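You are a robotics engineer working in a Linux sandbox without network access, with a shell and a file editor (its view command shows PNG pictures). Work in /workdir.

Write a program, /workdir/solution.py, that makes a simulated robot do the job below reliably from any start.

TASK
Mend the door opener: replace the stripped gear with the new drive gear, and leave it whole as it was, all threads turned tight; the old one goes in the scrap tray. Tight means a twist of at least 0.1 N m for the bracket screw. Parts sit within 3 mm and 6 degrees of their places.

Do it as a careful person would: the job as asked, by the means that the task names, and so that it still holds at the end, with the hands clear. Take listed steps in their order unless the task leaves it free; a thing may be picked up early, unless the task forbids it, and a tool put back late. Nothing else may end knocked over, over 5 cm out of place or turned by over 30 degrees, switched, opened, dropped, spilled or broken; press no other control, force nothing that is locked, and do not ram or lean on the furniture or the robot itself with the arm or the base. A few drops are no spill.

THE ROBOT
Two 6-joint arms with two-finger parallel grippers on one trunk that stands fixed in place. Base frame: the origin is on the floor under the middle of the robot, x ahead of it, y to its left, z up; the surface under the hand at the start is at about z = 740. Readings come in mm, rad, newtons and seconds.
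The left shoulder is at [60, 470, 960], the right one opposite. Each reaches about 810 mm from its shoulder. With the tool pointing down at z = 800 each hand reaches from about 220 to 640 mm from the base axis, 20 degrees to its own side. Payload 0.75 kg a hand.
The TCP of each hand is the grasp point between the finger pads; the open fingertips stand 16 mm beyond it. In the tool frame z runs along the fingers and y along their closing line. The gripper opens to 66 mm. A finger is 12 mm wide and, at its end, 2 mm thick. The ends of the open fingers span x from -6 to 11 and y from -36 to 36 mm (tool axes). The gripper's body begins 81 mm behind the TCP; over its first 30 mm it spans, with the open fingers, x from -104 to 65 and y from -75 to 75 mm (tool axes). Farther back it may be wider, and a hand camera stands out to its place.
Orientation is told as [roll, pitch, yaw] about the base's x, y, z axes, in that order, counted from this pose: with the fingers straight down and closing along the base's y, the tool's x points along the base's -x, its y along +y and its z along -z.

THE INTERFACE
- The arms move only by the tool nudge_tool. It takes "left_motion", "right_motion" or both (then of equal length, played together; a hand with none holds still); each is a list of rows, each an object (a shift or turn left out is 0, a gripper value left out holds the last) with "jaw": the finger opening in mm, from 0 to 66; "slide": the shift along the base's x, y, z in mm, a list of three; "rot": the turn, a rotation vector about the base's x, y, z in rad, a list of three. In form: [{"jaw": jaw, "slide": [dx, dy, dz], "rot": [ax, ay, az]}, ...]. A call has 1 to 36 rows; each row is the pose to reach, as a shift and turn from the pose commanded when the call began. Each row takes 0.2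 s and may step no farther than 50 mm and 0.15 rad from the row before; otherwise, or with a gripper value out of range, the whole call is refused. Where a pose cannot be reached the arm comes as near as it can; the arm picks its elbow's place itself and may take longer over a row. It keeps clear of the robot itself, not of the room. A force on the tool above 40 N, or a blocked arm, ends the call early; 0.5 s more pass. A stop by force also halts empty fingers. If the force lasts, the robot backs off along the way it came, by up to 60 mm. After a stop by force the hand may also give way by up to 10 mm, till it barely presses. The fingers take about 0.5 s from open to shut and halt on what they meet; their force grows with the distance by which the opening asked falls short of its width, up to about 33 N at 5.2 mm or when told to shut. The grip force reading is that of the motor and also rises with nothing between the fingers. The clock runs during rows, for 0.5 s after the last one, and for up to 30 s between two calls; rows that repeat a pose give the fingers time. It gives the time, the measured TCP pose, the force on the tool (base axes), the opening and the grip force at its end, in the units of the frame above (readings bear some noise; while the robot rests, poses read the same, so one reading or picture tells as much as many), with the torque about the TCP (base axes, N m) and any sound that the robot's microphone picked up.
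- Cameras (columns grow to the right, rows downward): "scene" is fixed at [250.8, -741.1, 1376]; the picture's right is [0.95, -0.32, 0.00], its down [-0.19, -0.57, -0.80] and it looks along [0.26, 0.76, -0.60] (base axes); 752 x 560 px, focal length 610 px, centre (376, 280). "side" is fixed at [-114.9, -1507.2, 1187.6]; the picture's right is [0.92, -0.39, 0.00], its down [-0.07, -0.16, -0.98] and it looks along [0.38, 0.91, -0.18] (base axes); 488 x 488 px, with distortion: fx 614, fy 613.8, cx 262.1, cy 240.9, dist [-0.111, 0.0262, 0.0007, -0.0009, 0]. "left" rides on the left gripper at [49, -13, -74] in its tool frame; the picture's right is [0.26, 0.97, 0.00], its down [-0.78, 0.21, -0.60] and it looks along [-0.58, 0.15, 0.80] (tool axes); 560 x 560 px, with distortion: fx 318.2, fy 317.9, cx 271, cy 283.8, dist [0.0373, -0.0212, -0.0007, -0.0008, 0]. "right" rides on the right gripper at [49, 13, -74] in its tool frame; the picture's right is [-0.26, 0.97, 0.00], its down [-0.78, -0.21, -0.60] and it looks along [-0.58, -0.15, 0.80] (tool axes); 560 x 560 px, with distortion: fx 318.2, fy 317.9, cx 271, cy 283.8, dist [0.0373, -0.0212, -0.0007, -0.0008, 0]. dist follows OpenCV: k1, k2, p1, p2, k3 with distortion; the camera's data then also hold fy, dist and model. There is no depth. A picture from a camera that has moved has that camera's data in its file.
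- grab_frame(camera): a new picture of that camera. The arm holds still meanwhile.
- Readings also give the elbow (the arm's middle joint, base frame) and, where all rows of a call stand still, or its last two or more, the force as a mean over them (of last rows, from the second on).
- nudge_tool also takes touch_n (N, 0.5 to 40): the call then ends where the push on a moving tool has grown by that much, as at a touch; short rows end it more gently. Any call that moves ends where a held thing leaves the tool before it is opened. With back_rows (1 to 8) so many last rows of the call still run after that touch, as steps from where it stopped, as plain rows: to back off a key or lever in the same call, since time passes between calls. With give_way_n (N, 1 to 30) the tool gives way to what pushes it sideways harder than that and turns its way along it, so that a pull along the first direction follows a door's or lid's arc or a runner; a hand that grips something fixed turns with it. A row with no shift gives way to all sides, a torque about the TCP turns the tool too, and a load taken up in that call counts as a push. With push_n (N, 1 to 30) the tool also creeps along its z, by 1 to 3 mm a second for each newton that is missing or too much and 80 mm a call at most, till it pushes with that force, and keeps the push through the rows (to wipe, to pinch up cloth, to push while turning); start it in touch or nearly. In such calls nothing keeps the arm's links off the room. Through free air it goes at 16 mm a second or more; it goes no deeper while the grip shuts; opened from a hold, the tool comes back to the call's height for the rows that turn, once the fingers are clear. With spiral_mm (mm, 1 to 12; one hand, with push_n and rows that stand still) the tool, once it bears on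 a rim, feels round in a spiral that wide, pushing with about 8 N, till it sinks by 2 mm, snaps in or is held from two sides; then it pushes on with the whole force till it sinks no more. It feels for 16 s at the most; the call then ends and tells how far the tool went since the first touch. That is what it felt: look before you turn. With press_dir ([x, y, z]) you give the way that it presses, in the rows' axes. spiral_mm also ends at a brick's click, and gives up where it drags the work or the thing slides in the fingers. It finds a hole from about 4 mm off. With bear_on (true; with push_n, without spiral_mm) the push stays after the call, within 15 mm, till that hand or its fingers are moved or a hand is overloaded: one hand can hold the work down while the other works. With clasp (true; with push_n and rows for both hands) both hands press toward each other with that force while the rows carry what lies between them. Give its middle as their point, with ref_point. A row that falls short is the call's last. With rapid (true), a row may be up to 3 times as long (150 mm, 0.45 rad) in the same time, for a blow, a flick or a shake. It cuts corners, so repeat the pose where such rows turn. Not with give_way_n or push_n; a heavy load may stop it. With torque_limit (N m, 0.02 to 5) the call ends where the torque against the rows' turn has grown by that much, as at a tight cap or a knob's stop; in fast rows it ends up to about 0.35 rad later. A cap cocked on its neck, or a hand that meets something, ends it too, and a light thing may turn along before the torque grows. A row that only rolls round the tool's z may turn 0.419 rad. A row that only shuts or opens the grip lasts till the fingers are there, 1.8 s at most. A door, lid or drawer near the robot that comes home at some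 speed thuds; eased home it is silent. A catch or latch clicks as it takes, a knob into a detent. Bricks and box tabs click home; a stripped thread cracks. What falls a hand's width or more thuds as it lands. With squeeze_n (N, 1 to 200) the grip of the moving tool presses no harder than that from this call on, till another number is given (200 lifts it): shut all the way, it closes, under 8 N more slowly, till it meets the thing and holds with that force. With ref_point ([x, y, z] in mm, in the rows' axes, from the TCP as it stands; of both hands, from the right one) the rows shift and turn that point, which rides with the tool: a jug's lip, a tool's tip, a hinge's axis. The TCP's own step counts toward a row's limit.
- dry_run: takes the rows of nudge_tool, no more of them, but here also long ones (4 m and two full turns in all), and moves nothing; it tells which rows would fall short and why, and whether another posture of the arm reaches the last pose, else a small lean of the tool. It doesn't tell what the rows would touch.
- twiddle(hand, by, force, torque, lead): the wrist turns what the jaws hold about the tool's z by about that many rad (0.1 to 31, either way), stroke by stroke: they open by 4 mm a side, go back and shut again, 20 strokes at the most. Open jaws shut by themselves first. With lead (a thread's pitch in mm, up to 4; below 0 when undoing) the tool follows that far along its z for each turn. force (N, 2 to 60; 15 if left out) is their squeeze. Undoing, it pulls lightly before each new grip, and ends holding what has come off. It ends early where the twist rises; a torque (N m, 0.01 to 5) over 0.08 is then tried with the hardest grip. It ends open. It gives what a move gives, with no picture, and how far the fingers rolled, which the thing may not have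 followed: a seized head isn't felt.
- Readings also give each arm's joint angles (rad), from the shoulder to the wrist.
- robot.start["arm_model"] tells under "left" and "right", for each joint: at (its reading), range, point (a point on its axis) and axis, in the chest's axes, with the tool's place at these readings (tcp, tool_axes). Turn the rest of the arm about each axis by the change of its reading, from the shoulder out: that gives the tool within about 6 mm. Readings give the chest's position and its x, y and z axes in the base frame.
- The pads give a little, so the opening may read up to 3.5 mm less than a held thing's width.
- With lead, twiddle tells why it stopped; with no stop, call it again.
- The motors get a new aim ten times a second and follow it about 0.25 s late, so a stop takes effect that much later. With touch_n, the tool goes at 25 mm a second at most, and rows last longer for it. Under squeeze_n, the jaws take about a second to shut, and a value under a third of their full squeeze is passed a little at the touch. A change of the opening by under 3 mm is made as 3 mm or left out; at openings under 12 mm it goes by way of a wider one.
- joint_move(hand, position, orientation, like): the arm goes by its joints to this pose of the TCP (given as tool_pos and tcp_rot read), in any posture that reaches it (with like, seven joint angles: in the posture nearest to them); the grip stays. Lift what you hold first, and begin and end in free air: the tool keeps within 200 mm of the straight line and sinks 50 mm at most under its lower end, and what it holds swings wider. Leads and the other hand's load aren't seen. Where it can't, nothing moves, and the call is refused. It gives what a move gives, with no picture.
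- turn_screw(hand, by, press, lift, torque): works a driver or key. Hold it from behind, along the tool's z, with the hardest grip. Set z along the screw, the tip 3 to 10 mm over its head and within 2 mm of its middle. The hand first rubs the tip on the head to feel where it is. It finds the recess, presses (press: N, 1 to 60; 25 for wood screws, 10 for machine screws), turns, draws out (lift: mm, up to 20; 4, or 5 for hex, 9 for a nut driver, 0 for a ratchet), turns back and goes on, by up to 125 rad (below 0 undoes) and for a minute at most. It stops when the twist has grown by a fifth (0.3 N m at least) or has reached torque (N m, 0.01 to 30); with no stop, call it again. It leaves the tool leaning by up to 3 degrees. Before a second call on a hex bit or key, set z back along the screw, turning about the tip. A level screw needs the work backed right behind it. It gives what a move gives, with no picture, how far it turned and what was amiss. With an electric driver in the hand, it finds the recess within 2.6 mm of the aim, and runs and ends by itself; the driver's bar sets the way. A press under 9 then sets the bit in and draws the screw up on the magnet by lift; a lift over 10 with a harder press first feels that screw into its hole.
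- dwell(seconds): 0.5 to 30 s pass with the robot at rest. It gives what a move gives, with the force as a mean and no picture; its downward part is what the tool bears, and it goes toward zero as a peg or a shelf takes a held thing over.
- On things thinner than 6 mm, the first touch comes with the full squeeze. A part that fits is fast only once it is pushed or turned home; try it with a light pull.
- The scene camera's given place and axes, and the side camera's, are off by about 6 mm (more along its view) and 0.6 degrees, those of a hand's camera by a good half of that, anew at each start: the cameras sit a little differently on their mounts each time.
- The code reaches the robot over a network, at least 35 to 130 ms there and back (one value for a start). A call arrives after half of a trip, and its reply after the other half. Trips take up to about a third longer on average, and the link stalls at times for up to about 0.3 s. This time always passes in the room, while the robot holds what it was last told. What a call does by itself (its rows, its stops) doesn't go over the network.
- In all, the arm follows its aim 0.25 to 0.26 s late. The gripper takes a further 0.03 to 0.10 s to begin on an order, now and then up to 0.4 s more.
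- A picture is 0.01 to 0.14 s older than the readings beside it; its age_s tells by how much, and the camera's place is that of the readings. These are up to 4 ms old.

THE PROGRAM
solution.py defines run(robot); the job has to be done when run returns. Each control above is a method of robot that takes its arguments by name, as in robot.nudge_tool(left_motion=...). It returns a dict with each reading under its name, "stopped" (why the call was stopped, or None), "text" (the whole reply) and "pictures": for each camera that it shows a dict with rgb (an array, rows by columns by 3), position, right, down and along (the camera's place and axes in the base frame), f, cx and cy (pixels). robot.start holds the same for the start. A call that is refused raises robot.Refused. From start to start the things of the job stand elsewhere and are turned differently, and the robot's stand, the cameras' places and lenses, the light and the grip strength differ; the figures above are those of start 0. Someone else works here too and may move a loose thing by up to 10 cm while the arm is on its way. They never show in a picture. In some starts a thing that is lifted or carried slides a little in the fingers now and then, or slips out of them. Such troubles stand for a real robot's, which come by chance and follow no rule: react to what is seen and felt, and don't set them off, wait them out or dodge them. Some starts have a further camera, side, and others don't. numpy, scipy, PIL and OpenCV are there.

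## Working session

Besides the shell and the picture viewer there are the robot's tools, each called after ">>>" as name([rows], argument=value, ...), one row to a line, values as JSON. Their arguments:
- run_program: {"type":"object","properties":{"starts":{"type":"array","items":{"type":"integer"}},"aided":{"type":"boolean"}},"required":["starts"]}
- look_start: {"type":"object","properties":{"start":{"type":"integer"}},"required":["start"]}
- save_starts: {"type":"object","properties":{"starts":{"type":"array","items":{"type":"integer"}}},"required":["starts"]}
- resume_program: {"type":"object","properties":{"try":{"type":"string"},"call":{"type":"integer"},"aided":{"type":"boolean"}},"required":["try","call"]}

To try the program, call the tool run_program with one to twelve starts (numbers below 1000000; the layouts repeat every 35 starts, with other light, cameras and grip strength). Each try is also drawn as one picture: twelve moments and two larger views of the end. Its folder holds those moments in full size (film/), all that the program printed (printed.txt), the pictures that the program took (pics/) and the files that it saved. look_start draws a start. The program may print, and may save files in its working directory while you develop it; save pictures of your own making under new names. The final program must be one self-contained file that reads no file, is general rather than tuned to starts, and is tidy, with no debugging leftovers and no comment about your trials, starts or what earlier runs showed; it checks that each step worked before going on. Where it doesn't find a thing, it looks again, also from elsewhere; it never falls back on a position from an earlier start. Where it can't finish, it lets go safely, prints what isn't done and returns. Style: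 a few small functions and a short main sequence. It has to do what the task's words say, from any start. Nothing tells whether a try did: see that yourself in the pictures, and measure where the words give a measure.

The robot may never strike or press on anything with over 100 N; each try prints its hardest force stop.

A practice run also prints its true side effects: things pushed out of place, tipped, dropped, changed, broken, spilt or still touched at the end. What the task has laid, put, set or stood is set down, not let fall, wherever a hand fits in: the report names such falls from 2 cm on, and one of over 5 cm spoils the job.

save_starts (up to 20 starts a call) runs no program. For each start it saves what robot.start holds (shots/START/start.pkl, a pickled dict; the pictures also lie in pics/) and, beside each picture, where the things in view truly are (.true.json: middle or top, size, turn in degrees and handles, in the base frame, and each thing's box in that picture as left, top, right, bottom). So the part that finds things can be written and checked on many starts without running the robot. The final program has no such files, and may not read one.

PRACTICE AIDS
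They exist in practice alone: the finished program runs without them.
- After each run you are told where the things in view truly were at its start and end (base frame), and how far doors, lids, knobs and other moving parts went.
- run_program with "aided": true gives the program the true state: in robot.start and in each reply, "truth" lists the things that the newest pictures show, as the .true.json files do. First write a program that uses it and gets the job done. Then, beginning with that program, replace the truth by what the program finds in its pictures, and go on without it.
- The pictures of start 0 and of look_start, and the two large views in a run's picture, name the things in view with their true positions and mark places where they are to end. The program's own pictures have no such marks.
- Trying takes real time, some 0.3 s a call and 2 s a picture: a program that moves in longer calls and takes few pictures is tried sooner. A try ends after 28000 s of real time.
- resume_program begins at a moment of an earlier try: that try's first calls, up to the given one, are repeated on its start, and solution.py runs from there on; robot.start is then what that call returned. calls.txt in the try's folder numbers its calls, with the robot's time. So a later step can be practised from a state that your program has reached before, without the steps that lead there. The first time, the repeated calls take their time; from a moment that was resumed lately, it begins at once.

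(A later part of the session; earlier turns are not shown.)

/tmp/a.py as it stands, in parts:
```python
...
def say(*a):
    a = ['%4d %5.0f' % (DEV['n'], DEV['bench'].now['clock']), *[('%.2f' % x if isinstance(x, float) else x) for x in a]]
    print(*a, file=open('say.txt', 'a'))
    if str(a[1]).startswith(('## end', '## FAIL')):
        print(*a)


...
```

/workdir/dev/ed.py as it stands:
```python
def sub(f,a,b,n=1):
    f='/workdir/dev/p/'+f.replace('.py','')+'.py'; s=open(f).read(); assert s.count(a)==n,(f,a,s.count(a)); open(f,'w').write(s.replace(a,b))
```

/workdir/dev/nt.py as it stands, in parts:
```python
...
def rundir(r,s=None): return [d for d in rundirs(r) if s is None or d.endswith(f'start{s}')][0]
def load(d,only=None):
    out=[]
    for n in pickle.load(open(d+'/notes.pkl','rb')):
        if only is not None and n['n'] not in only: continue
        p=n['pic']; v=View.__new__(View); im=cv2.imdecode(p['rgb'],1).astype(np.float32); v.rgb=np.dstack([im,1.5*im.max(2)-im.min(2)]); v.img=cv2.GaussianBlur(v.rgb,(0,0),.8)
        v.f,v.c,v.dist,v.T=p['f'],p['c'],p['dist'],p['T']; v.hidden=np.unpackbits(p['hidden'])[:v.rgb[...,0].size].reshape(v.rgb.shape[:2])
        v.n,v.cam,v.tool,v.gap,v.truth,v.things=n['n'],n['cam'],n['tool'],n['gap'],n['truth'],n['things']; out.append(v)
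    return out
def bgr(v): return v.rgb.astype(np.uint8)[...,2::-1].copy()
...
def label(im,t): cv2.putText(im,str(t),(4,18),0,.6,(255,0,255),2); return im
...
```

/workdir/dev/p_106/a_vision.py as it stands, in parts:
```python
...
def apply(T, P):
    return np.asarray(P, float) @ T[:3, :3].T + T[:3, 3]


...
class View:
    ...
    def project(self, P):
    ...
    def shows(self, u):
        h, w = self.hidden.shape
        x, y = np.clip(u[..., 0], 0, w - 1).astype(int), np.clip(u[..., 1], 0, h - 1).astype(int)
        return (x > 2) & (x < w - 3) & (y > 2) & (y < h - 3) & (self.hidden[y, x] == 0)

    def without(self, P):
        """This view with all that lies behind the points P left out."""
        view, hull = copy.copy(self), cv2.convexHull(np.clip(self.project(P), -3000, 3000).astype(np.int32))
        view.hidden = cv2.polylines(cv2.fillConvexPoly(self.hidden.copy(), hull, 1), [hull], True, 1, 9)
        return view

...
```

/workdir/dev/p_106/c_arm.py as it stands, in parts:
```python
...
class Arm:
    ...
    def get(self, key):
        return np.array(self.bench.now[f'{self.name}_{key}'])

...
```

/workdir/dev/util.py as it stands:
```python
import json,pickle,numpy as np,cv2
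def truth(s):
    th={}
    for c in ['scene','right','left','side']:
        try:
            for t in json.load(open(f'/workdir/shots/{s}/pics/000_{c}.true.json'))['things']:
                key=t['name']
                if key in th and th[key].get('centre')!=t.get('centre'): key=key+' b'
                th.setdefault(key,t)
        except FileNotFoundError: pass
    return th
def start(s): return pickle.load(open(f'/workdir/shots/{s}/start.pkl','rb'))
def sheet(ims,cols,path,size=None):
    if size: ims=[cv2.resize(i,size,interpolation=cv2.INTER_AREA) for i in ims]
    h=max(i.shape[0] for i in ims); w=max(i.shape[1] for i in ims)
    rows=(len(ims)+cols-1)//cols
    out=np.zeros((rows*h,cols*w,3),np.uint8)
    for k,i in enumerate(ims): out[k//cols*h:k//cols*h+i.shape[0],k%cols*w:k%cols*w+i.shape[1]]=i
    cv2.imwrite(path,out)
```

```bash
cd /workdir/runs; python3 - <<'E'
import glob,os,re
rows=[]
tot=0
for d in sorted(glob.glob('*_start*')):
    r=int(d[:3])
    if r<66 or r>107: continue
    p=open(d+'/printed.txt').read() if os.path.exists(d+'/printed.txt') else ''
    s=open(d+'/say.txt').read() if os.path.exists(d+'/say.txt') else ''
    if 'DROPPED' in s: continue
    n=len(open(d+'/calls.txt').readlines()) if os.path.exists(d+'/calls.txt') else 0
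    if s and '## 0 find' not in s: continue
    tot+=1
    slips=re.findall(r'the ([a-z ]+) is not in the hand',s or p)
    bad='Stopped' in p or 'FAILED' in p
    if slips or bad:
        why=re.findall(r'(?:Stopped: |Failed: )([^.\n]*)',p)
        print(d,n,slips,'BAD' if bad else '',why[:1])
print(tot)
E
```

```text
067_start11 131 ['sprocket'] BAD ['the sprocket was not found']
068_start107 1001 [] BAD ['the tip of the screwdriver was not seen']
068_start109 759 [] BAD ['the screwdriver was not seen standing in its block']
068_start110 894 ['sprocket']  []
068_start111 973 ['bracket', 'sprocket']  []
068_start120 665 [] BAD ['the bracket does not go down']
068_start128 822 [] BAD ['the screwdriver was not seen standing in its block']
070_start109 695 ['shaft cap']  []
070_start137 703 [] BAD ['the bracket does not come up']
071_start109 366 ['shaft cap', 'shaft cap', 'shaft cap', 'shaft cap', 'shaft cap', 'shaft cap', 'shaft cap', 'shaft cap']  []
071_start128 246 ['shaft cap', 'shaft cap']  []
072_start143 1379 ['screwdriver'] BAD ['the screwdriver was not seen standing in its block']
072_start148 1079 ['bracket']  []
072_start154 487 [] BAD ['the bracket has moved']
072_start167 85 [] BAD ['the new gear was not found']
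077_start137 200 [] BAD ['the tip of the screwdriver was not seen']
079_start353 876 ['stripped gear']  []
079_start359 326 [] BAD ['a screw is not in its hole']
080_start362 131 [] BAD ['the sprocket was not found']
080_start368 928 ['sprocket']  []
080_start369 620 [] BAD ['a screw is not in its hole']
080_start370 666 [] BAD ['a screw is not in its hole']
080_start371 1325 [] BAD ['the shaft cap does not go down']
081_start369 962 ['sprocket']  []
081_start384 940 [] BAD ['the tip of the screwdriver was not seen']
082_start385 720 ['bracket', 'bracket', 'bracket', 'bracket'] BAD ['the bracket is not in the hand']
082_start391 85 [] BAD ['the screwdriver block was not found']
083_start399 691 [] BAD ['the bracket is not where it was']
083_start402 876 ['bracket'] BAD ['the screwdriver block was not seen']
087_start411 624 [] BAD ['the bracket does not go down']
087_start417 349 [] BAD []
092_start424 872 [] BAD ['the right screw does not turn']
093_start431 976 ['sprocket']  []
097_start1013 650 [] BAD ['the bracket is out of reach']
097_start1019 835 [] BAD ['the screwdriver was not seen standing in its block']
098_start1019 962 ['sprocket']  []
098_start456 1075 ['sprocket']  []
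100_start1041 948 ['sprocket']  []
100_start1044 999 ['bracket']  []
101_start1048 1025 ['bracket', 'bracket'] BAD ['the right screw is not in its hole']
101_start1051 526 [] BAD ['the new gear was not found']
101_start1053 982 ['sprocket']  []
103_start1043 175 [] BAD ['the sprocket was not gripped well']
104_start1066 521 [] BAD ['the sprocket was not found']
104_start1069 968 ['new gear']  []
105_start1066 423 [] BAD ['the sprocket was not found']
107_start1072 993 ['sprocket', 'bracket'] BAD ['the left screw is not in its hole']
270
```

```bash
cd /workdir/runs; ls 101_start1048 | head -20; cat ../dev/sm.py; cat ../dev/nt.py; cat ../dev/v2.py; for d in 101_start1048 082_start385 083_start402 080_start369 080_start370 079_start359; do echo == $d; grep -E 'MISSED|\* bracket screw' $d/say.txt | tail -7 | cut -c1-150; done
```

```text
calls.txt
film
film.png
pics
printed.txt
solution.py
"""sm.py run : summary of troubles"""
import sys,glob,re,itertools
for r in sys.argv[1:]:
  r,*only=r.split(':')
  for d in sorted(glob.glob(f'/workdir/runs/{int(r):03d}_*')):
    if only and d.split('start')[-1] not in only: continue
    L=open(d+'/say.txt').read().splitlines(); step=''; out=[]; rocks={}; sweeps=0; lost=0
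    for l in L:
        w=l.split()
        if len(w)<3: continue
        if w[2]=='##': step=w[3]
        if w[2]=='rock': rocks[step]=rocks.get(step,0)+1
        if w[2]=='lean': sweeps+=1
        if w[2]=='STOPPED' and 'left the tool' in l and step in ('9','10'): continue
        if w[2]=='MISSED': out.append((step,w[0],' '.join(w[3:])[:60]))
        if w[2]=='STOPPED': out.append((step,w[0],'SLIP' if 'left the tool' in l else 'FORCE' if 'force on' in l else 'STOP '+' '.join(w[3:])[:60]))
        if 'Failed' in w[0] or 'Error' in w[0]: out.append((step,'',l[:120].replace('<run_path>.','')))
    print(d.split('/')[-1],' '.join(L[-1].split()[2:5]),'rocks',' '.join(f'{k}:{v}' for k,v in rocks.items()),'sweeps',sweeps)
    t=[f'[{k[0]}] {g[0][1]} {k[1]}'+(f' x{len(g)}' if len(g)>1 else '') for k,g in ((k,list(g)) for k,g in itertools.groupby(out,lambda o:(o[0],o[2])))]
    t and print('    '+'; '.join(t))
import pickle,glob,sys
exec(''.join(open(f).read()+'\n' for f in sorted(glob.glob('/workdir/dev/p/[a-y]_*.py'))))
from util import sheet,truth,start
np.set_printoptions(precision=2,suppress=True,linewidth=220)
def say(*a): pass
def rundirs(r): return sorted(glob.glob(f'/workdir/runs/{r:03d}_*'))
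def rundir(r,s=None): return [d for d in rundirs(r) if s is None or d.endswith(f'start{s}')][0]
def load(d,only=None):
    out=[]
    for n in pickle.load(open(d+'/notes.pkl','rb')):
        if only is not None and n['n'] not in only: continue
        p=n['pic']; v=View.__new__(View); im=cv2.imdecode(p['rgb'],1).astype(np.float32); v.rgb=np.dstack([im,1.5*im.max(2)-im.min(2)]); v.img=cv2.GaussianBlur(v.rgb,(0,0),.8)
        v.f,v.c,v.dist,v.T=p['f'],p['c'],p['dist'],p['T']; v.hidden=np.unpackbits(p['hidden'])[:v.rgb[...,0].size].reshape(v.rgb.shape[:2])
        v.n,v.cam,v.tool,v.gap,v.truth,v.things=n['n'],n['cam'],n['tool'],n['gap'],n['truth'],n['things']; out.append(v)
    return out
def bgr(v): return v.rgb.astype(np.uint8)[...,2::-1].copy()
def draw(v,E,T,im=None,col=(0,255,0),k=1):
    im=bgr(v) if im is None else im
    for u in lay(v,E,T)[1]: cv2.circle(im,tuple(((u+.5)*k).astype(int).clip(-9999,9999)),1,col,-1)
    return im
def label(im,t): cv2.putText(im,str(t),(4,18),0,.6,(255,0,255),2); return im
def top(v,c,z,half,px=400,step=10):
    g=np.linspace(-half,half,px); X,Y=np.meshgrid(g,-g); P=np.stack([X+c[0],Y+c[1],0*X+z],-1); u=v.project(P).astype(np.float32)
    im=cv2.remap(v.rgb,u[...,0],u[...,1],cv2.INTER_CUBIC).clip(0,255).astype(np.uint8)[...,2::-1].copy()
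    for a in np.arange(-(half//step)*step,half,step):
        for b in np.arange(-(half//step)*step,half,step):
            cv2.circle(im,(int((a+half)/2/half*(px-1)+.5),int((b+half)/2/half*(px-1)+.5)),2 if a==0 or b==0 else 1,(0,255,0),-1)
    return im
import zlib
def benches(d):
    """per call: a bench with its state"""
    for n,s in sorted(pickle.load(open(d+'/states.pkl','rb')).items()):
        _,_,(things,arms,loads,table,now)=pickle.loads(zlib.decompress(s))
        b=Bench.__new__(Bench); b.things=make_things(); b.__dict__.update(b.things); b.now=now; b.arms=[]
        for k,dd in things.items(): b.things[k].__dict__.update(dd)
        for dd,l in zip(arms,loads):
            a=Arm.__new__(Arm); a.__dict__.update(dd,bench=b,load=b.things[l[0]] if l else None); b.arms.append(a)
        b.left,b.right=b.arms; b.table=np.unpackbits(table)[:MAP[...,0].size].reshape(MAP.shape[:2]).astype(bool)
        yield n,b
"""v2.py run:start:call ... whole pictures with all known outlines"""
from nt import *
ims=[]; th=make_things(); cache={}
for a in sys.argv[1:]:
    r,s,n=map(int,a.split(':')); d=rundir(r,s)
    cache[d]=load(d,range(n,n+12))
    v=[v for v in cache[d] if v.n>=n][0]; im=bgr(v)
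    for k,(T,held) in v.things.items():
        if T is None and held is not None and v.tool is not None: T=v.tool@held
        if T is not None and th[k].edges is not None: draw(v,th[k].edges[::2],T,im,(0,255,0) if k!='opener' else (255,255,0))
    ims.append(label(cv2.resize(im,(480,480*im.shape[0]//im.shape[1]),interpolation=cv2.INTER_AREA),f'{s}:{v.n}'))
sheet(ims,min(len(ims),4),'/workdir/dev/a.png')
== 101_start1048
== 082_start385
 669  1225    * bracket screw [285.0, -136.0, 744.0] 164.00 78
 672  1228    * bracket screw [285.0, -136.0, 744.0] 164.00 78
 675  1231    * bracket screw [285.0, -136.0, 744.0] 164.00 78
 675  1231 MISSED the left screw is not in its hole
 684  1250    * bracket screw [285.0, -136.0, 744.0] 164.00 78
 699  1276    * bracket screw [285.0, -136.0, 744.0] 164.00 78
 720  1329 MISSED the bracket is not in the hand
== 083_start402
 825  1378 MISSED the screwdriver block was not seen
 831  1383 MISSED the screwdriver block was not seen
 842  1403 MISSED the screwdriver block was not seen
 848  1408 MISSED the screwdriver block was not seen
 859  1428 MISSED the screwdriver block was not seen
 865  1434 MISSED the screwdriver block was not seen
 876  1454 MISSED the screwdriver block was not seen
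== 080_start369
 614  1033    * bracket screw [447.0, 118.0, 817.0] -103.00 36
 614  1033    * bracket screw [453.0, 1.0, 817.0] -109.00 35
 617  1035    * bracket screw [447.0, 118.0, 817.0] -103.00 36
 617  1035    * bracket screw [453.0, 1.0, 817.0] -109.00 35
 620  1039    * bracket screw [447.0, 118.0, 817.0] -103.00 36
 620  1039    * bracket screw [453.0, 1.0, 817.0] -109.00 35
 620  1039 MISSED a screw is not in its hole
== 080_start370
 660  1030    * bracket screw [298.0, -152.0, 744.0] 149.00 78
 660  1030    * bracket screw [384.0, -177.0, 744.0] -79.00 78
 663  1032    * bracket screw [298.0, -152.0, 744.0] 149.00 78
 663  1032    * bracket screw [384.0, -177.0, 744.0] -79.00 78
 666  1035    * bracket screw [298.0, -152.0, 744.0] 149.00 78
 666  1035    * bracket screw [384.0, -177.0, 744.0] -79.00 78
 666  1035 MISSED a screw is not in its hole
== 079_start359
 320   448    * bracket screw [432.0, -78.0, 763.0] 157.00 78
 320   448    * bracket screw [400.0, -98.0, 811.0] -90.00 0
 323   451    * bracket screw [432.0, -78.0, 763.0] 157.00 78
 323   451    * bracket screw [400.0, -98.0, 811.0] -90.00 0
 326   454    * bracket screw [432.0, -78.0, 763.0] 157.00 78
 326   454    * bracket screw [400.0, -98.0, 811.0] -90.00 0
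 326   454 MISSED a screw is not in its holegrep: 101_start1048/say.txt: No such file or directory
```

```bash
cd /workdir/runs; cat 101_start1048/printed.txt; ls 101_start1048/film 101_start1048/pics | tr '\n' ' ' | cut -c1-600; cd ../dev; python3 sm.py 79:359 80:369,370 80:369 80:370 82:385 83:399 87:411 | cut -c1-400; cat pp.py; cat x_scatter.py; grep -h SEEN ../runs/114*/say.txt | cut -c1-330
```

```text
Trying again: the bracket is not in the hand.
Trying again: the right screw is not in its hole.
Trying again: the right screw is not in its hole.
Trying again: the bracket is not in the hand.
Trying again: the right screw is not in its hole.
Trying again: the right screw is not in its hole.
Trying again: the right screw is not in its hole.
Stopped: the right screw is not in its hole. Not done: put the bracket back, run in the right screw, run in the left screw, tighten the right screw, tighten the left screw, put the screwdriver back, put the sprocket back, put the cap back, clear the hands
101_start1048/film: 00_0s.png 01_40s.png 02_85s.png 03_139s.png 04_218s.png 05_335s.png 06_543s.png 07_672s.png 08_835s.png 09_1028s.png 10_1266s.png 11_1560s.png  101_start1048/pics: 000_left.json 000_left.png 000_right.json 000_right.png 000_scene.json 000_scene.png 000_side.json 000_side.png 006_left.json 006_left.png 013_right.json 013_right.png 015_scene.json 015_scene.png 019_left.json 019_left.png 025_right.json 025_right.png 027_scene.json 027_scene.png 031_right.json 031_right.png 038_left.json 038_left.png 057_left.json 057_left.png 068_left.json 068_left.png 081_left.json 081_left.p
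079_start359 ## FAILED in rocks  sweeps 0
    [3] 200 a screw is not in its hole x7; [3]  Failed: a screw is not in its hole
080_start369 ## FAILED in rocks 6:6 sweeps 0
    [9] 494 a screw is not in its hole x7; [9]  Failed: a screw is not in its hole
080_start370 ## FAILED in rocks  sweeps 0
    [8] 438 SLIP; [8] 439 the right arm was stopped on its way; [8] 470 the bracket has moved; [9] 534 a screw is not in its hole x7; [9]  Failed: a screw is not in its hole
082_start385 ## FAILED in rocks 8:11 sweeps 0
    [8] 482 the bracket does not go down; [8] 503 the bracket is not in the hand; [8] 536 the bracket has moved; [8] 548 FORCE x2; [8] 554 the bracket was not gripped well; [8] 584 FORCE; [8] 586 the bracket does not come up; [8] 599 FORCE x2; [8] 675 the left screw is not in its hole; [8] 720 the bracket is not in the hand; [8]  Failed: the bracket is not in the hand
083_start399 ## FAILED in rocks 6:2 7:1 sweeps 0
    [4] 287 SLIP x2; [4] 374 FORCE; [8] 569 SLIP; [8] 570 the left arm was stopped on its way; [8] 593 the bracket was not gripped well; [8] 600 the bracket has moved; [8] 670 the bracket is not where it was x4; [8]  Failed: the bracket is not where it was
087_start411 ## FAILED in rocks 5:2 sweeps 0
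    [8] 466 the bracket does not go down x7; [8]  Failed: the bracket does not go down
"""pp.py run start n1 n2 ... : sheet of a final run's pictures"""
import sys,glob,cv2,numpy as np
r,s=map(int,sys.argv[1:3]); d=f'/workdir/runs/{r:03d}_start{s}/pics/'
ims=[]
for n in sys.argv[3:]:
    f=glob.glob(d+f'{int(n):03d}_*.png')[0]; im=cv2.imread(f); im=cv2.resize(im,(480*im.shape[1]//im.shape[0],480))[:, :480] if im.shape[0]==im.shape[1] else cv2.copyMakeBorder(cv2.resize(im,(480,357)),0,123,0,0,0)
    im=np.ascontiguousarray(im); cv2.putText(im,f.split('/')[-1],(5,20),0,.6,(0,255,255),2); ims.append(im)
w=min(4,len(ims)) if len(ims)!=6 else 3
while len(ims)%w: ims.append(0*ims[0])
cv2.imwrite('/workdir/dev/a.png',np.vstack([np.hstack(ims[i:i+w]) for i in range(0,len(ims),w)]))
def refit_bracket(bench):
    refit(bench, bench.bracket)


plain_attempt = attempt


def attempt(bench, action, *arguments):
    try:
        plain_attempt(bench, action, *arguments)
    except Failed as trouble:
        say('GAVE UP', trouble)
        if action is not refit_bracket:
            raise


def extra(bench):
    seen = {}
    def collect():
        for t in DEV.get('truth', []):
            if t['name'] in ('bracket screw', 'bearing bracket'):
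                seen[t['name'][8:], *t['centre']] = t.get('tilt'), t.get('yaw')
    go_home(bench); bench.scene(); collect()
    if not bench.holder():
        arm = bench.nearest(bench.opener.T)
        orient(bench, arm); collect()
        for p in ((-110, -130), (-110, 0), (-110, 130), (30, 100), (30, -60)):
            arm.travel(arm.within_reach(pose(apply(bench.opener.T, (*p, 190)), pointing(0, -.15))))
            arm.view(); collect()
    say('SEEN', seen)
 556   916 SEEN {('bracket', 347.0, -418.0, 746.0): (0, -130.0), ('screw', 379.0, -371.0, 747.0): (65, -136.0), ('screw', 277.0, -426.0, 744.0): (78, -46.0)}
 713  1293 SEEN {('bracket', 385.0, -21.0, 765.0): (3, -79.0), ('screw', 373.0, 36.0, 758.0): (3, -93.0), ('screw', 358.0, -95.0, 744.0): (78, 119.0)}
 687  1130 SEEN {('bracket', 299.0, -562.0, 746.0): (0, 144.0), ('screw', 333.0, -608.0, 746.0): (90, 142.0), ('screw', 245.0, -530.0, 747.0): (70, 107.0)}
 583   940 SEEN {('bracket', 450.0, -39.0, 818.0): (0, -91.0), ('screw', 450.0, 18.0, 817.0): (0, -140.0), ('screw', 450.0, -98.0, 817.0): (0, -174.0)}
 598   996 SEEN {('bracket', 426.0, 38.0, 799.0): (49, -91.0), ('screw', 423.0, 109.0, 782.0): (20, -27.0), ('screw', 480.0, -58.0, 763.0): (78, 123.0)}
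 520   835 SEEN {('bracket', 400.0, -39.0, 818.0): (0, -90.0), ('screw', 400.0, 18.0, 817.0): (0, -108.0), ('screw', 400.0, -98.0, 817.0): (0, -116.0)}
 522   869 SEEN {('bracket', 400.0, 10.0, 810.0): (180, -89.0), ('screw', 229.0, 116.0, 744.0): (78, 90.0), ('screw', 271.0, -12.0, 744.0): (78, 148.0)}
 571   933 SEEN {('bracket', 450.0, 59.0, 818.0): (0, -90.0), ('screw', 450.0, 118.0, 817.0): (0, -140.0), ('screw', 450.0, 2.0, 817.0): (0, -87.0)}
 540   881 SEEN {('bracket', 450.0, 59.0, 818.0): (0, -90.0), ('screw', 450.0, 118.0, 817.0): (0, -161.0), ('screw', 450.0, 2.0, 817.0): (0, 157.0)}
 559   939 SEEN {('bracket', 451.0, 60.0, 818.0): (0, 90.0), ('screw', 346.0, 123.0, 744.0): (78, -102.0), ('screw', 421.0, 13.0, 763.0): (78, -46.0)}
 519   832 SEEN {('bracket', 450.0, -39.0, 818.0): (0, -91.0), ('screw', 450.0, 18.0, 817.0): (0, -104.0), ('screw', 453.0, -97.0, 819.0): (45, -71.0)}
 530   858 SEEN {('bracket', 450.0, -89.0, 818.0): (0, -91.0), ('screw', 450.0, -32.0, 817.0): (0, -97.0), ('screw', 450.0, -148.0, 817.0): (0, -107.0)}
```

View /workdir/runs/101_start1048/film.png

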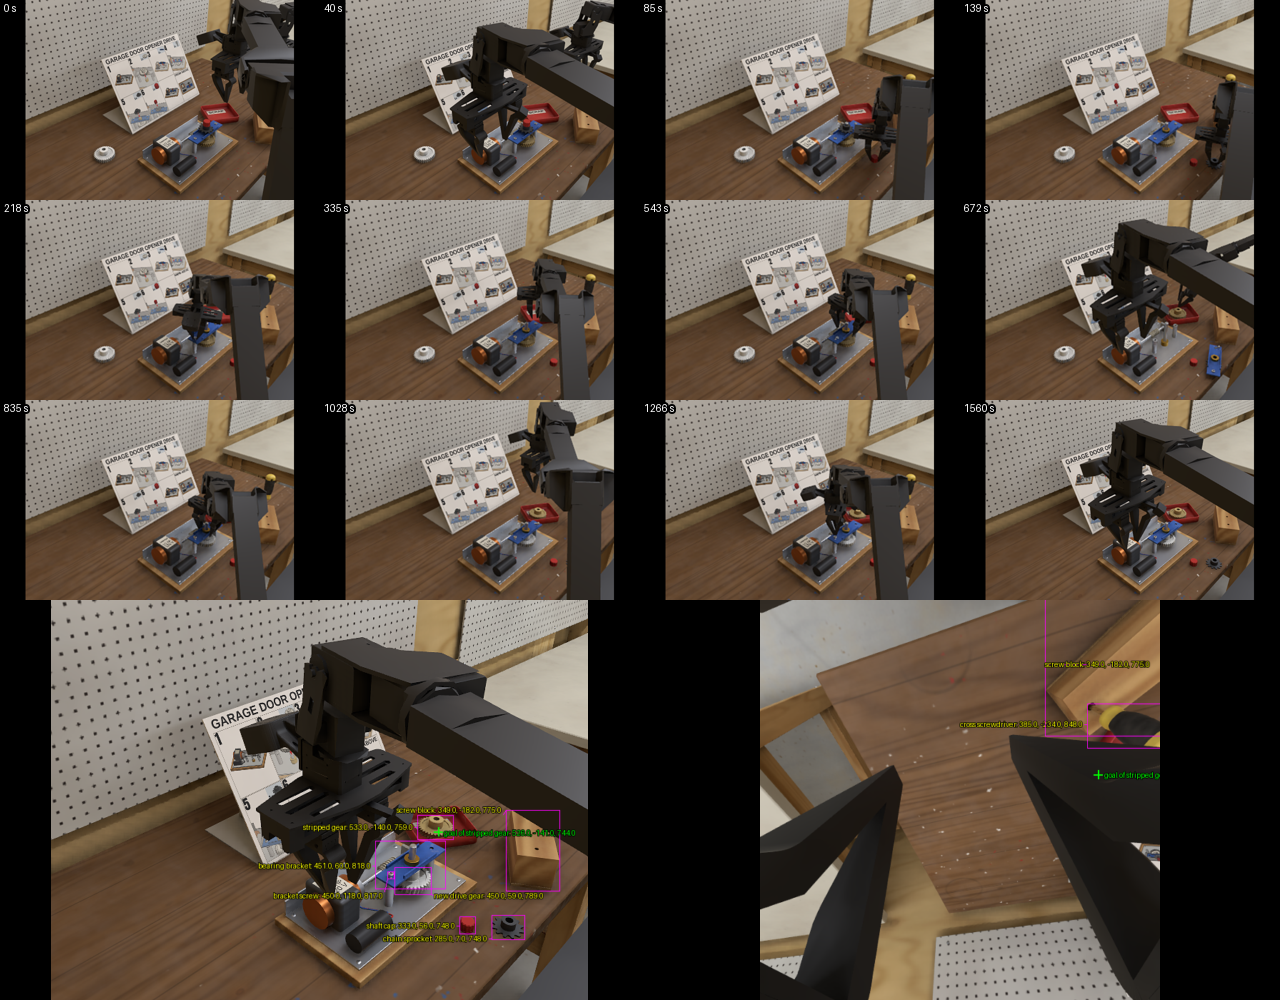

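```bash
cd /workdir/dev; cat ed.py; cat > /tmp/e.py <<'E'
from ed import sub
sub('b_things', """    detail, standoff, ends_alike, other_edges, other_colours = None, 15, False, (), ()
""", """    detail, standoff, ends_alike, other_edges, other_colours, twin = None, 15, False, (), (), None
""")
sub('b_things', '''        """The best fit of the thing, upright at the height z."""
''', '''        """The best fit of the thing, upright at the height z. Its twin, which looks much the same, is left out."""
        if self.twin and self.twin.T is not None:
            view = view.without(apply(self.twin.T, self.twin.hull))
''')
sub('d_bench', """        self.__dict__.update(self.things)
""", """        self.__dict__.update(self.things)
        self.old.twin, self.new.twin = self.new, self.old
""")
E
PYTHONPATH=. python3 /tmp/e.py; cat > /tmp/s.py <<'E'
from nt import *
ims=[]
for s in (209,206,210,201):
    V=load(rundir(114,s))[-7:]
    for v in V[1:]:
        ims.append(label(cv2.resize(bgr(v),(330,330),interpolation=cv2.INTER_AREA),f'{s}:{v.n}'))
sheet(ims,6,'/workdir/dev/a.png')
E
PYTHONPATH=. python3 /tmp/s.py
```

```text
def sub(f,a,b,n=1):
    f='/workdir/dev/p/'+f.replace('.py','')+'.py'; s=open(f).read(); assert s.count(a)==n,(f,a,s.count(a)); open(f,'w').write(s.replace(a,b))Traceback (most recent call last):
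  File "/tmp/s.py", line 1, in <module>
    from nt import *
  File "/workdir/dev/nt.py", line 2, in <module>
    exec(''.join(open(f).read()+'\n' for f in sorted(glob.glob('/workdir/dev/p/[a-y]_*.py'))))
    ~~~~^^^^^^^^^^^^^^^^^^^^^^^^^^^^^^^^^^^^^^^^^^^^^^^^^^^^^^^^^^^^^^^^^^^^^^^^^^^^^^^^^^^^^^
  File "<string>", line 8, in <module>
ModuleNotFoundError: No module named 'cv2'
```

View /workdir/dev/a.png

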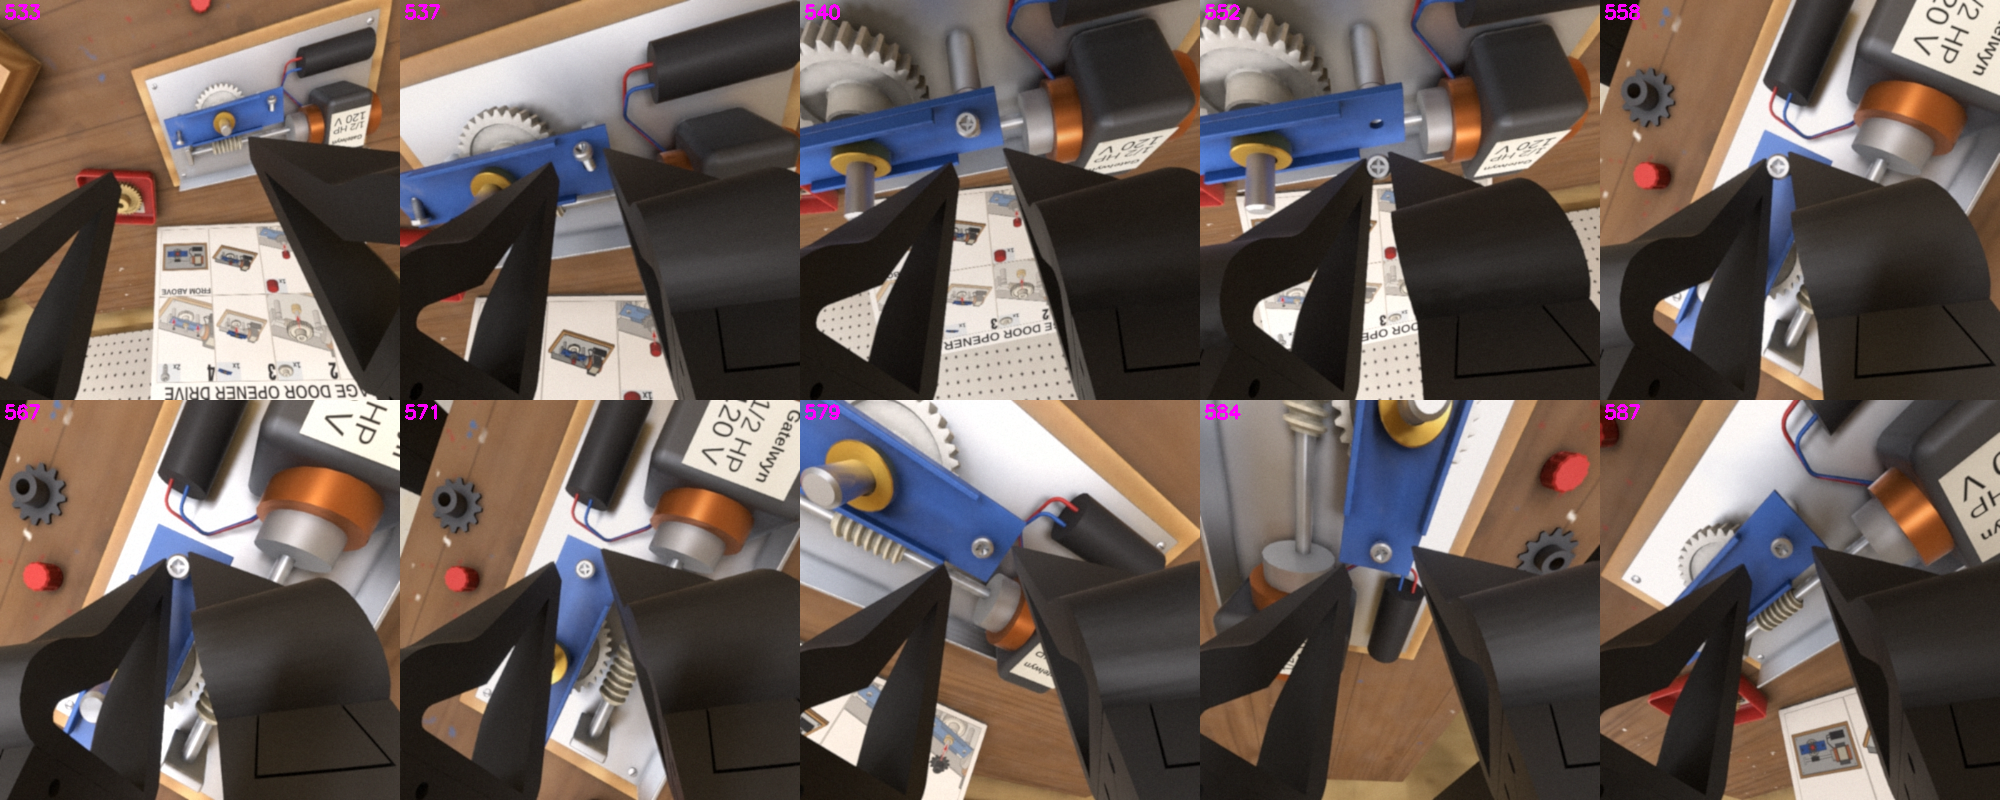

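```bash
cd /workdir/dev; diff -r p p_106; cp /tmp/s.py s_a.py; python3 s_a.py
```

```text
diff -r p/b_things.py p_106/b_things.py
26c26
<     detail, standoff, ends_alike, other_edges, other_colours, twin = None, 15, False, (), (), None
---
>     detail, standoff, ends_alike, other_edges, other_colours = None, 15, False, (), ()
59,61c59
<         """The best fit of the thing, upright at the height z. Its twin, which looks much the same, is left out."""
<         if self.twin and self.twin.T is not None:
<             view = view.without(apply(self.twin.T, self.twin.hull))
---
>         """The best fit of the thing, upright at the height z."""
diff -r p/d_bench.py p_106/d_bench.py
12d11
<         self.old.twin, self.new.twin = self.new, self.old
```

View /workdir/dev/a.png

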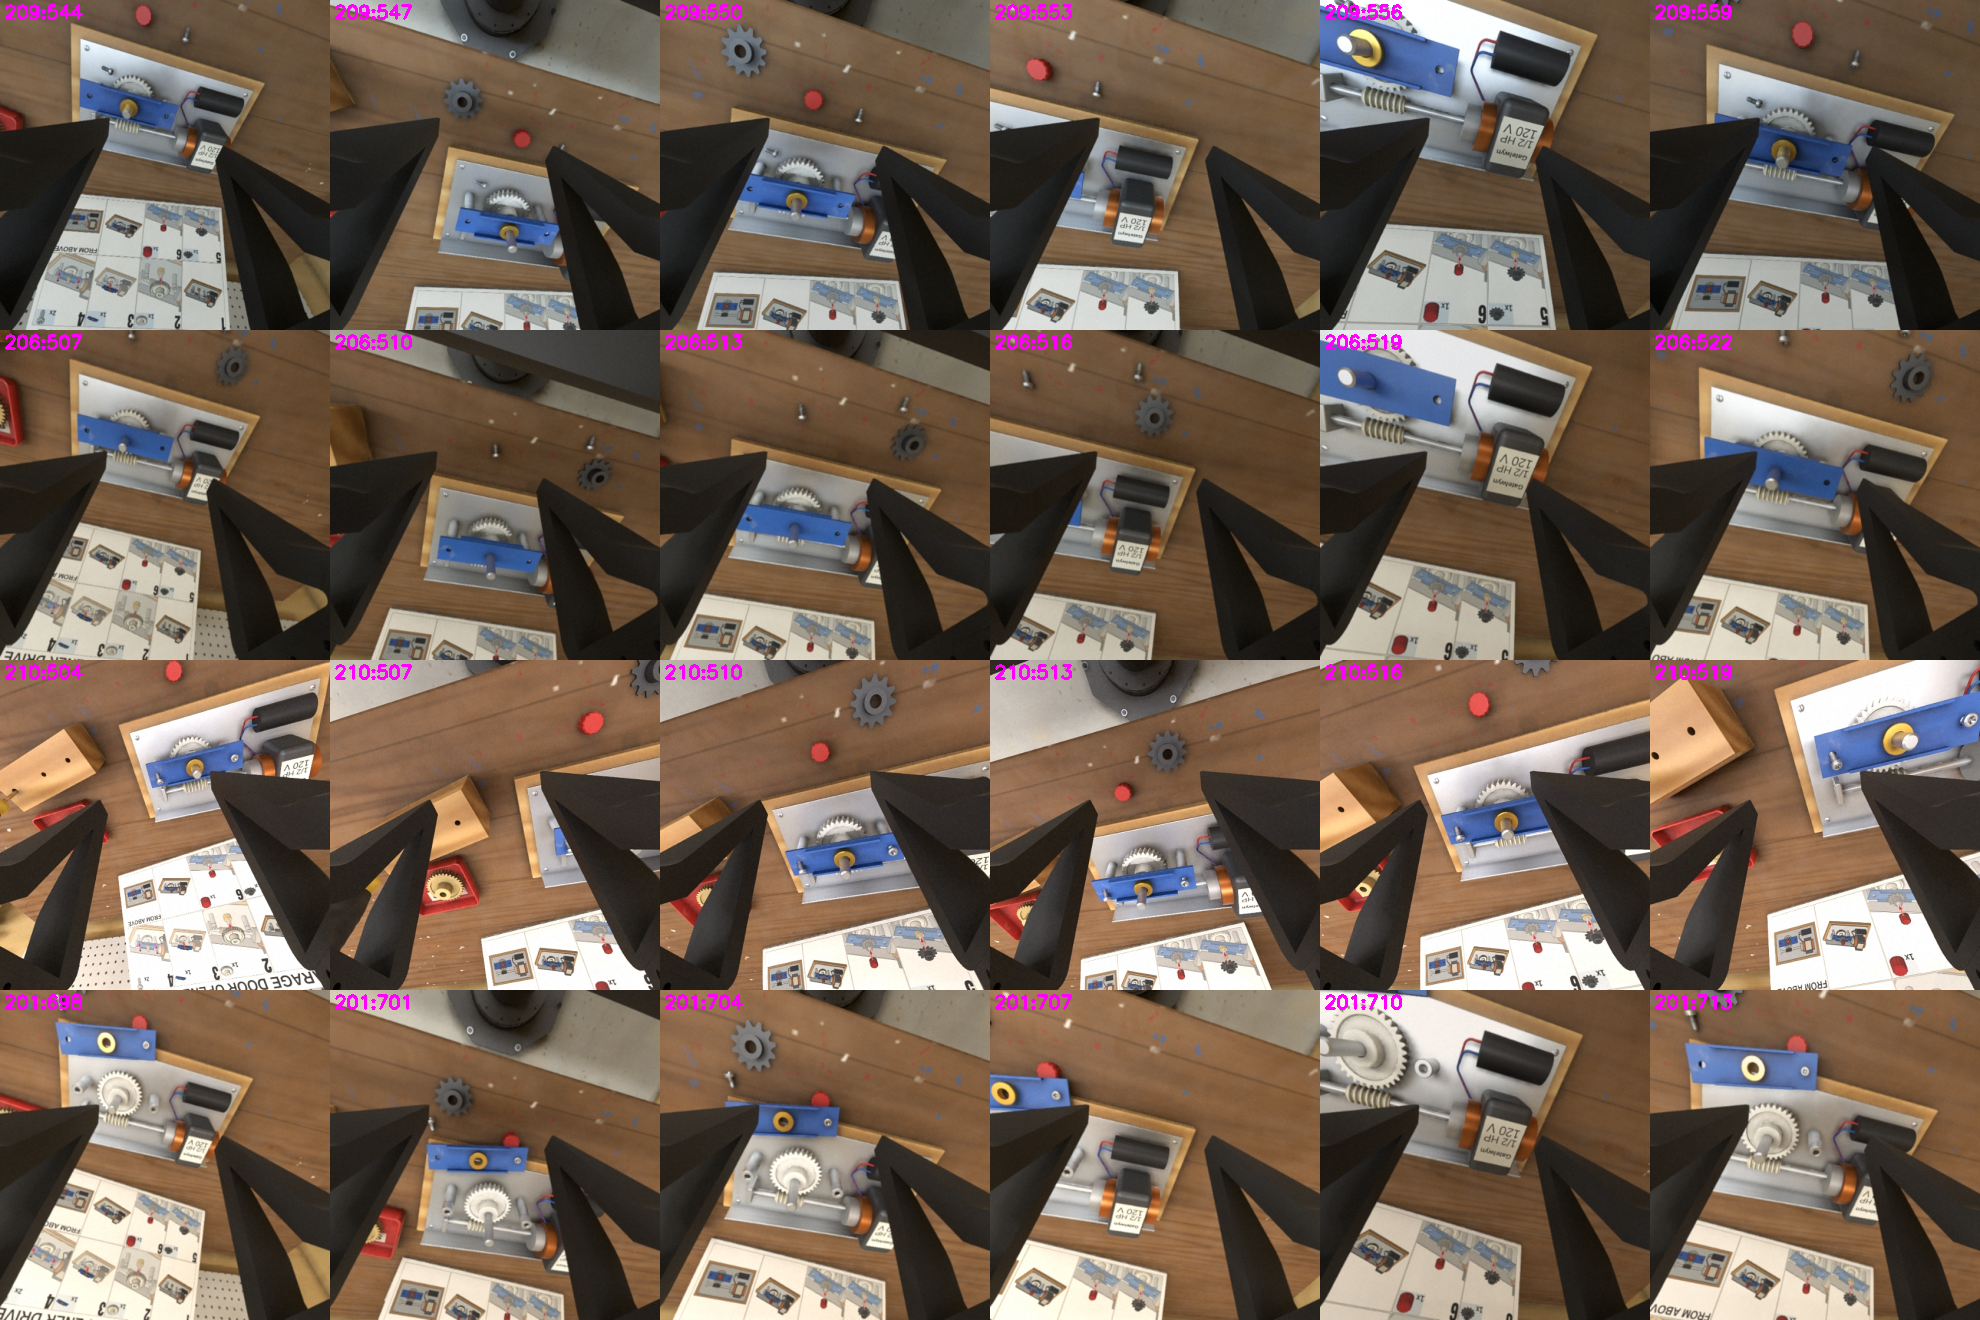

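```bash
cd /workdir/dev; cat > s_b.py <<'E'
from nt import *
ims=[]
def plan(v,c,z,half=22,px=150):
    g=np.linspace(-half,half,px); X,Y=np.meshgrid(g,-g); P=np.stack([X+c[0],Y+c[1],0*X+z],-1); u=v.project(P).astype(np.float32)
    return cv2.remap(v.rgb,u[...,0],u[...,1],cv2.INTER_CUBIC).clip(0,255).astype(np.uint8)[...,2::-1].copy(), v.shows(u).mean()
data=[]
for r,s in ((114,209),(114,206),(114,210),(114,201),(114,200),(114,204),(80,370),(82,385),(79,359),(80,369)):
    V=load(rundir(r,s))[-60:]
    got=0
    for v in V[::-1]:
        if v.cam=='scene' or not v.truth: continue
        # offset between program frame and truth, by the opener
        for t in v.truth:
            if t['name']=='bracket screw' and t.get('tilt',0)>20 and got<12:
                c=np.array(t['centre'],float)
                op=[q for q in v.truth if 'opener' in q['name']]
                im,vis=plan(v,c,c[2],32)
                if vis>.8:
                    ims.append(label(im,f'{s}:{v.n}')); got+=1
    print(s,got)
sheet(ims,12,'/workdir/dev/a.png')
print(V[-1].truth)
E
python3 s_b.py
```

```text
209 12
206 10
210 5
201 7
200 11
204 12
370 12
385 0
359 7
369 12
[{'name': 'new drive gear', 'centre': [450.0, 60.0, 789.0], 'size': [71.0, 71.0, 30.0], 'yaw': 107.0, 'tilt': 0, 'foot_top_z': [774.0, 804.0]}, {'name': 'bearing bracket', 'centre': [450.0, 60.0, 818.0], 'size': [144.0, 40.0, 13.0], 'yaw': -89.0, 'tilt': 0, 'foot_top_z': [812.0, 825.0]}, {'name': 'chain sprocket', 'centre': [297.0, -16.0, 748.0], 'size': [50.0, 50.0, 17.0], 'yaw': -104.0, 'tilt': 0, 'foot_top_z': [740.0, 757.0]}, {'name': 'bracket screw', 'centre': [447.0, 118.0, 817.0], 'size': [11.0, 11.0, 18.0], 'yaw': -103.0, 'tilt': 36, 'foot_top_z': [806.0, 829.0]}, {'name': 'bracket screw', 'centre': [453.0, 1.0, 817.0], 'size':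 [11.0, 11.0, 18.0], 'yaw': -109.0, 'tilt': 35, 'foot_top_z': [806.0, 828.0]}, {'name': 'shaft cap', 'centre': [333.0, 58.0, 748.0], 'size': [24.0, 23.0, 17.0], 'yaw': -99.0, 'tilt': 0, 'foot_top_z': [740.0, 757.0]}, {'name': 'stripped gear', 'centre': [589.0, -119.0, 759.0], 'size': [71.0, 71.0, 30.0], 'yaw': -83.0, 'tilt': 0, 'foot_top_z': [744.0, 774.0]}, {'name': 'scrap tray inside', 'top': [586.0, -123.0, 744.0], 'size': [100.0, 120.0], 'yaw': -8.0}, {'name': 'screw block', 'centre': [428.0, -154.0, 775.0], 'size': [162.0, 70.0, 70.0], 'yaw': -76.0, 'tilt': 0, 'foot_top_z': [740.0, 810.0]}, {'name': 'scrap tray', 'centre': [586.0, -123.0, 754.0], 'size': [130.0, 110.0, 28.0], 'yaw': -98.0, 'tilt': 0, 'foot_top_z': [740.0, 768.0]}, {'name': 'cross screwdriver', 'centre': [447.0, -215.0, 848.0], 'size': [204.0, 34.0, 31.0], 'yaw': -94.0, 'tilt': 86, 'foot_top_z': [745.0, 951.0], 'handles': [[447.0, -211.0, 905.0]]}, {'name': 'leaflet', 'centre': [774.0, 34.0, 873.0], 'size': [420.0, 193.0, 265.0], 'yaw': -92.0, 'tilt': 0, 'foot_top_z': [740.0, 1005.0]}]
```

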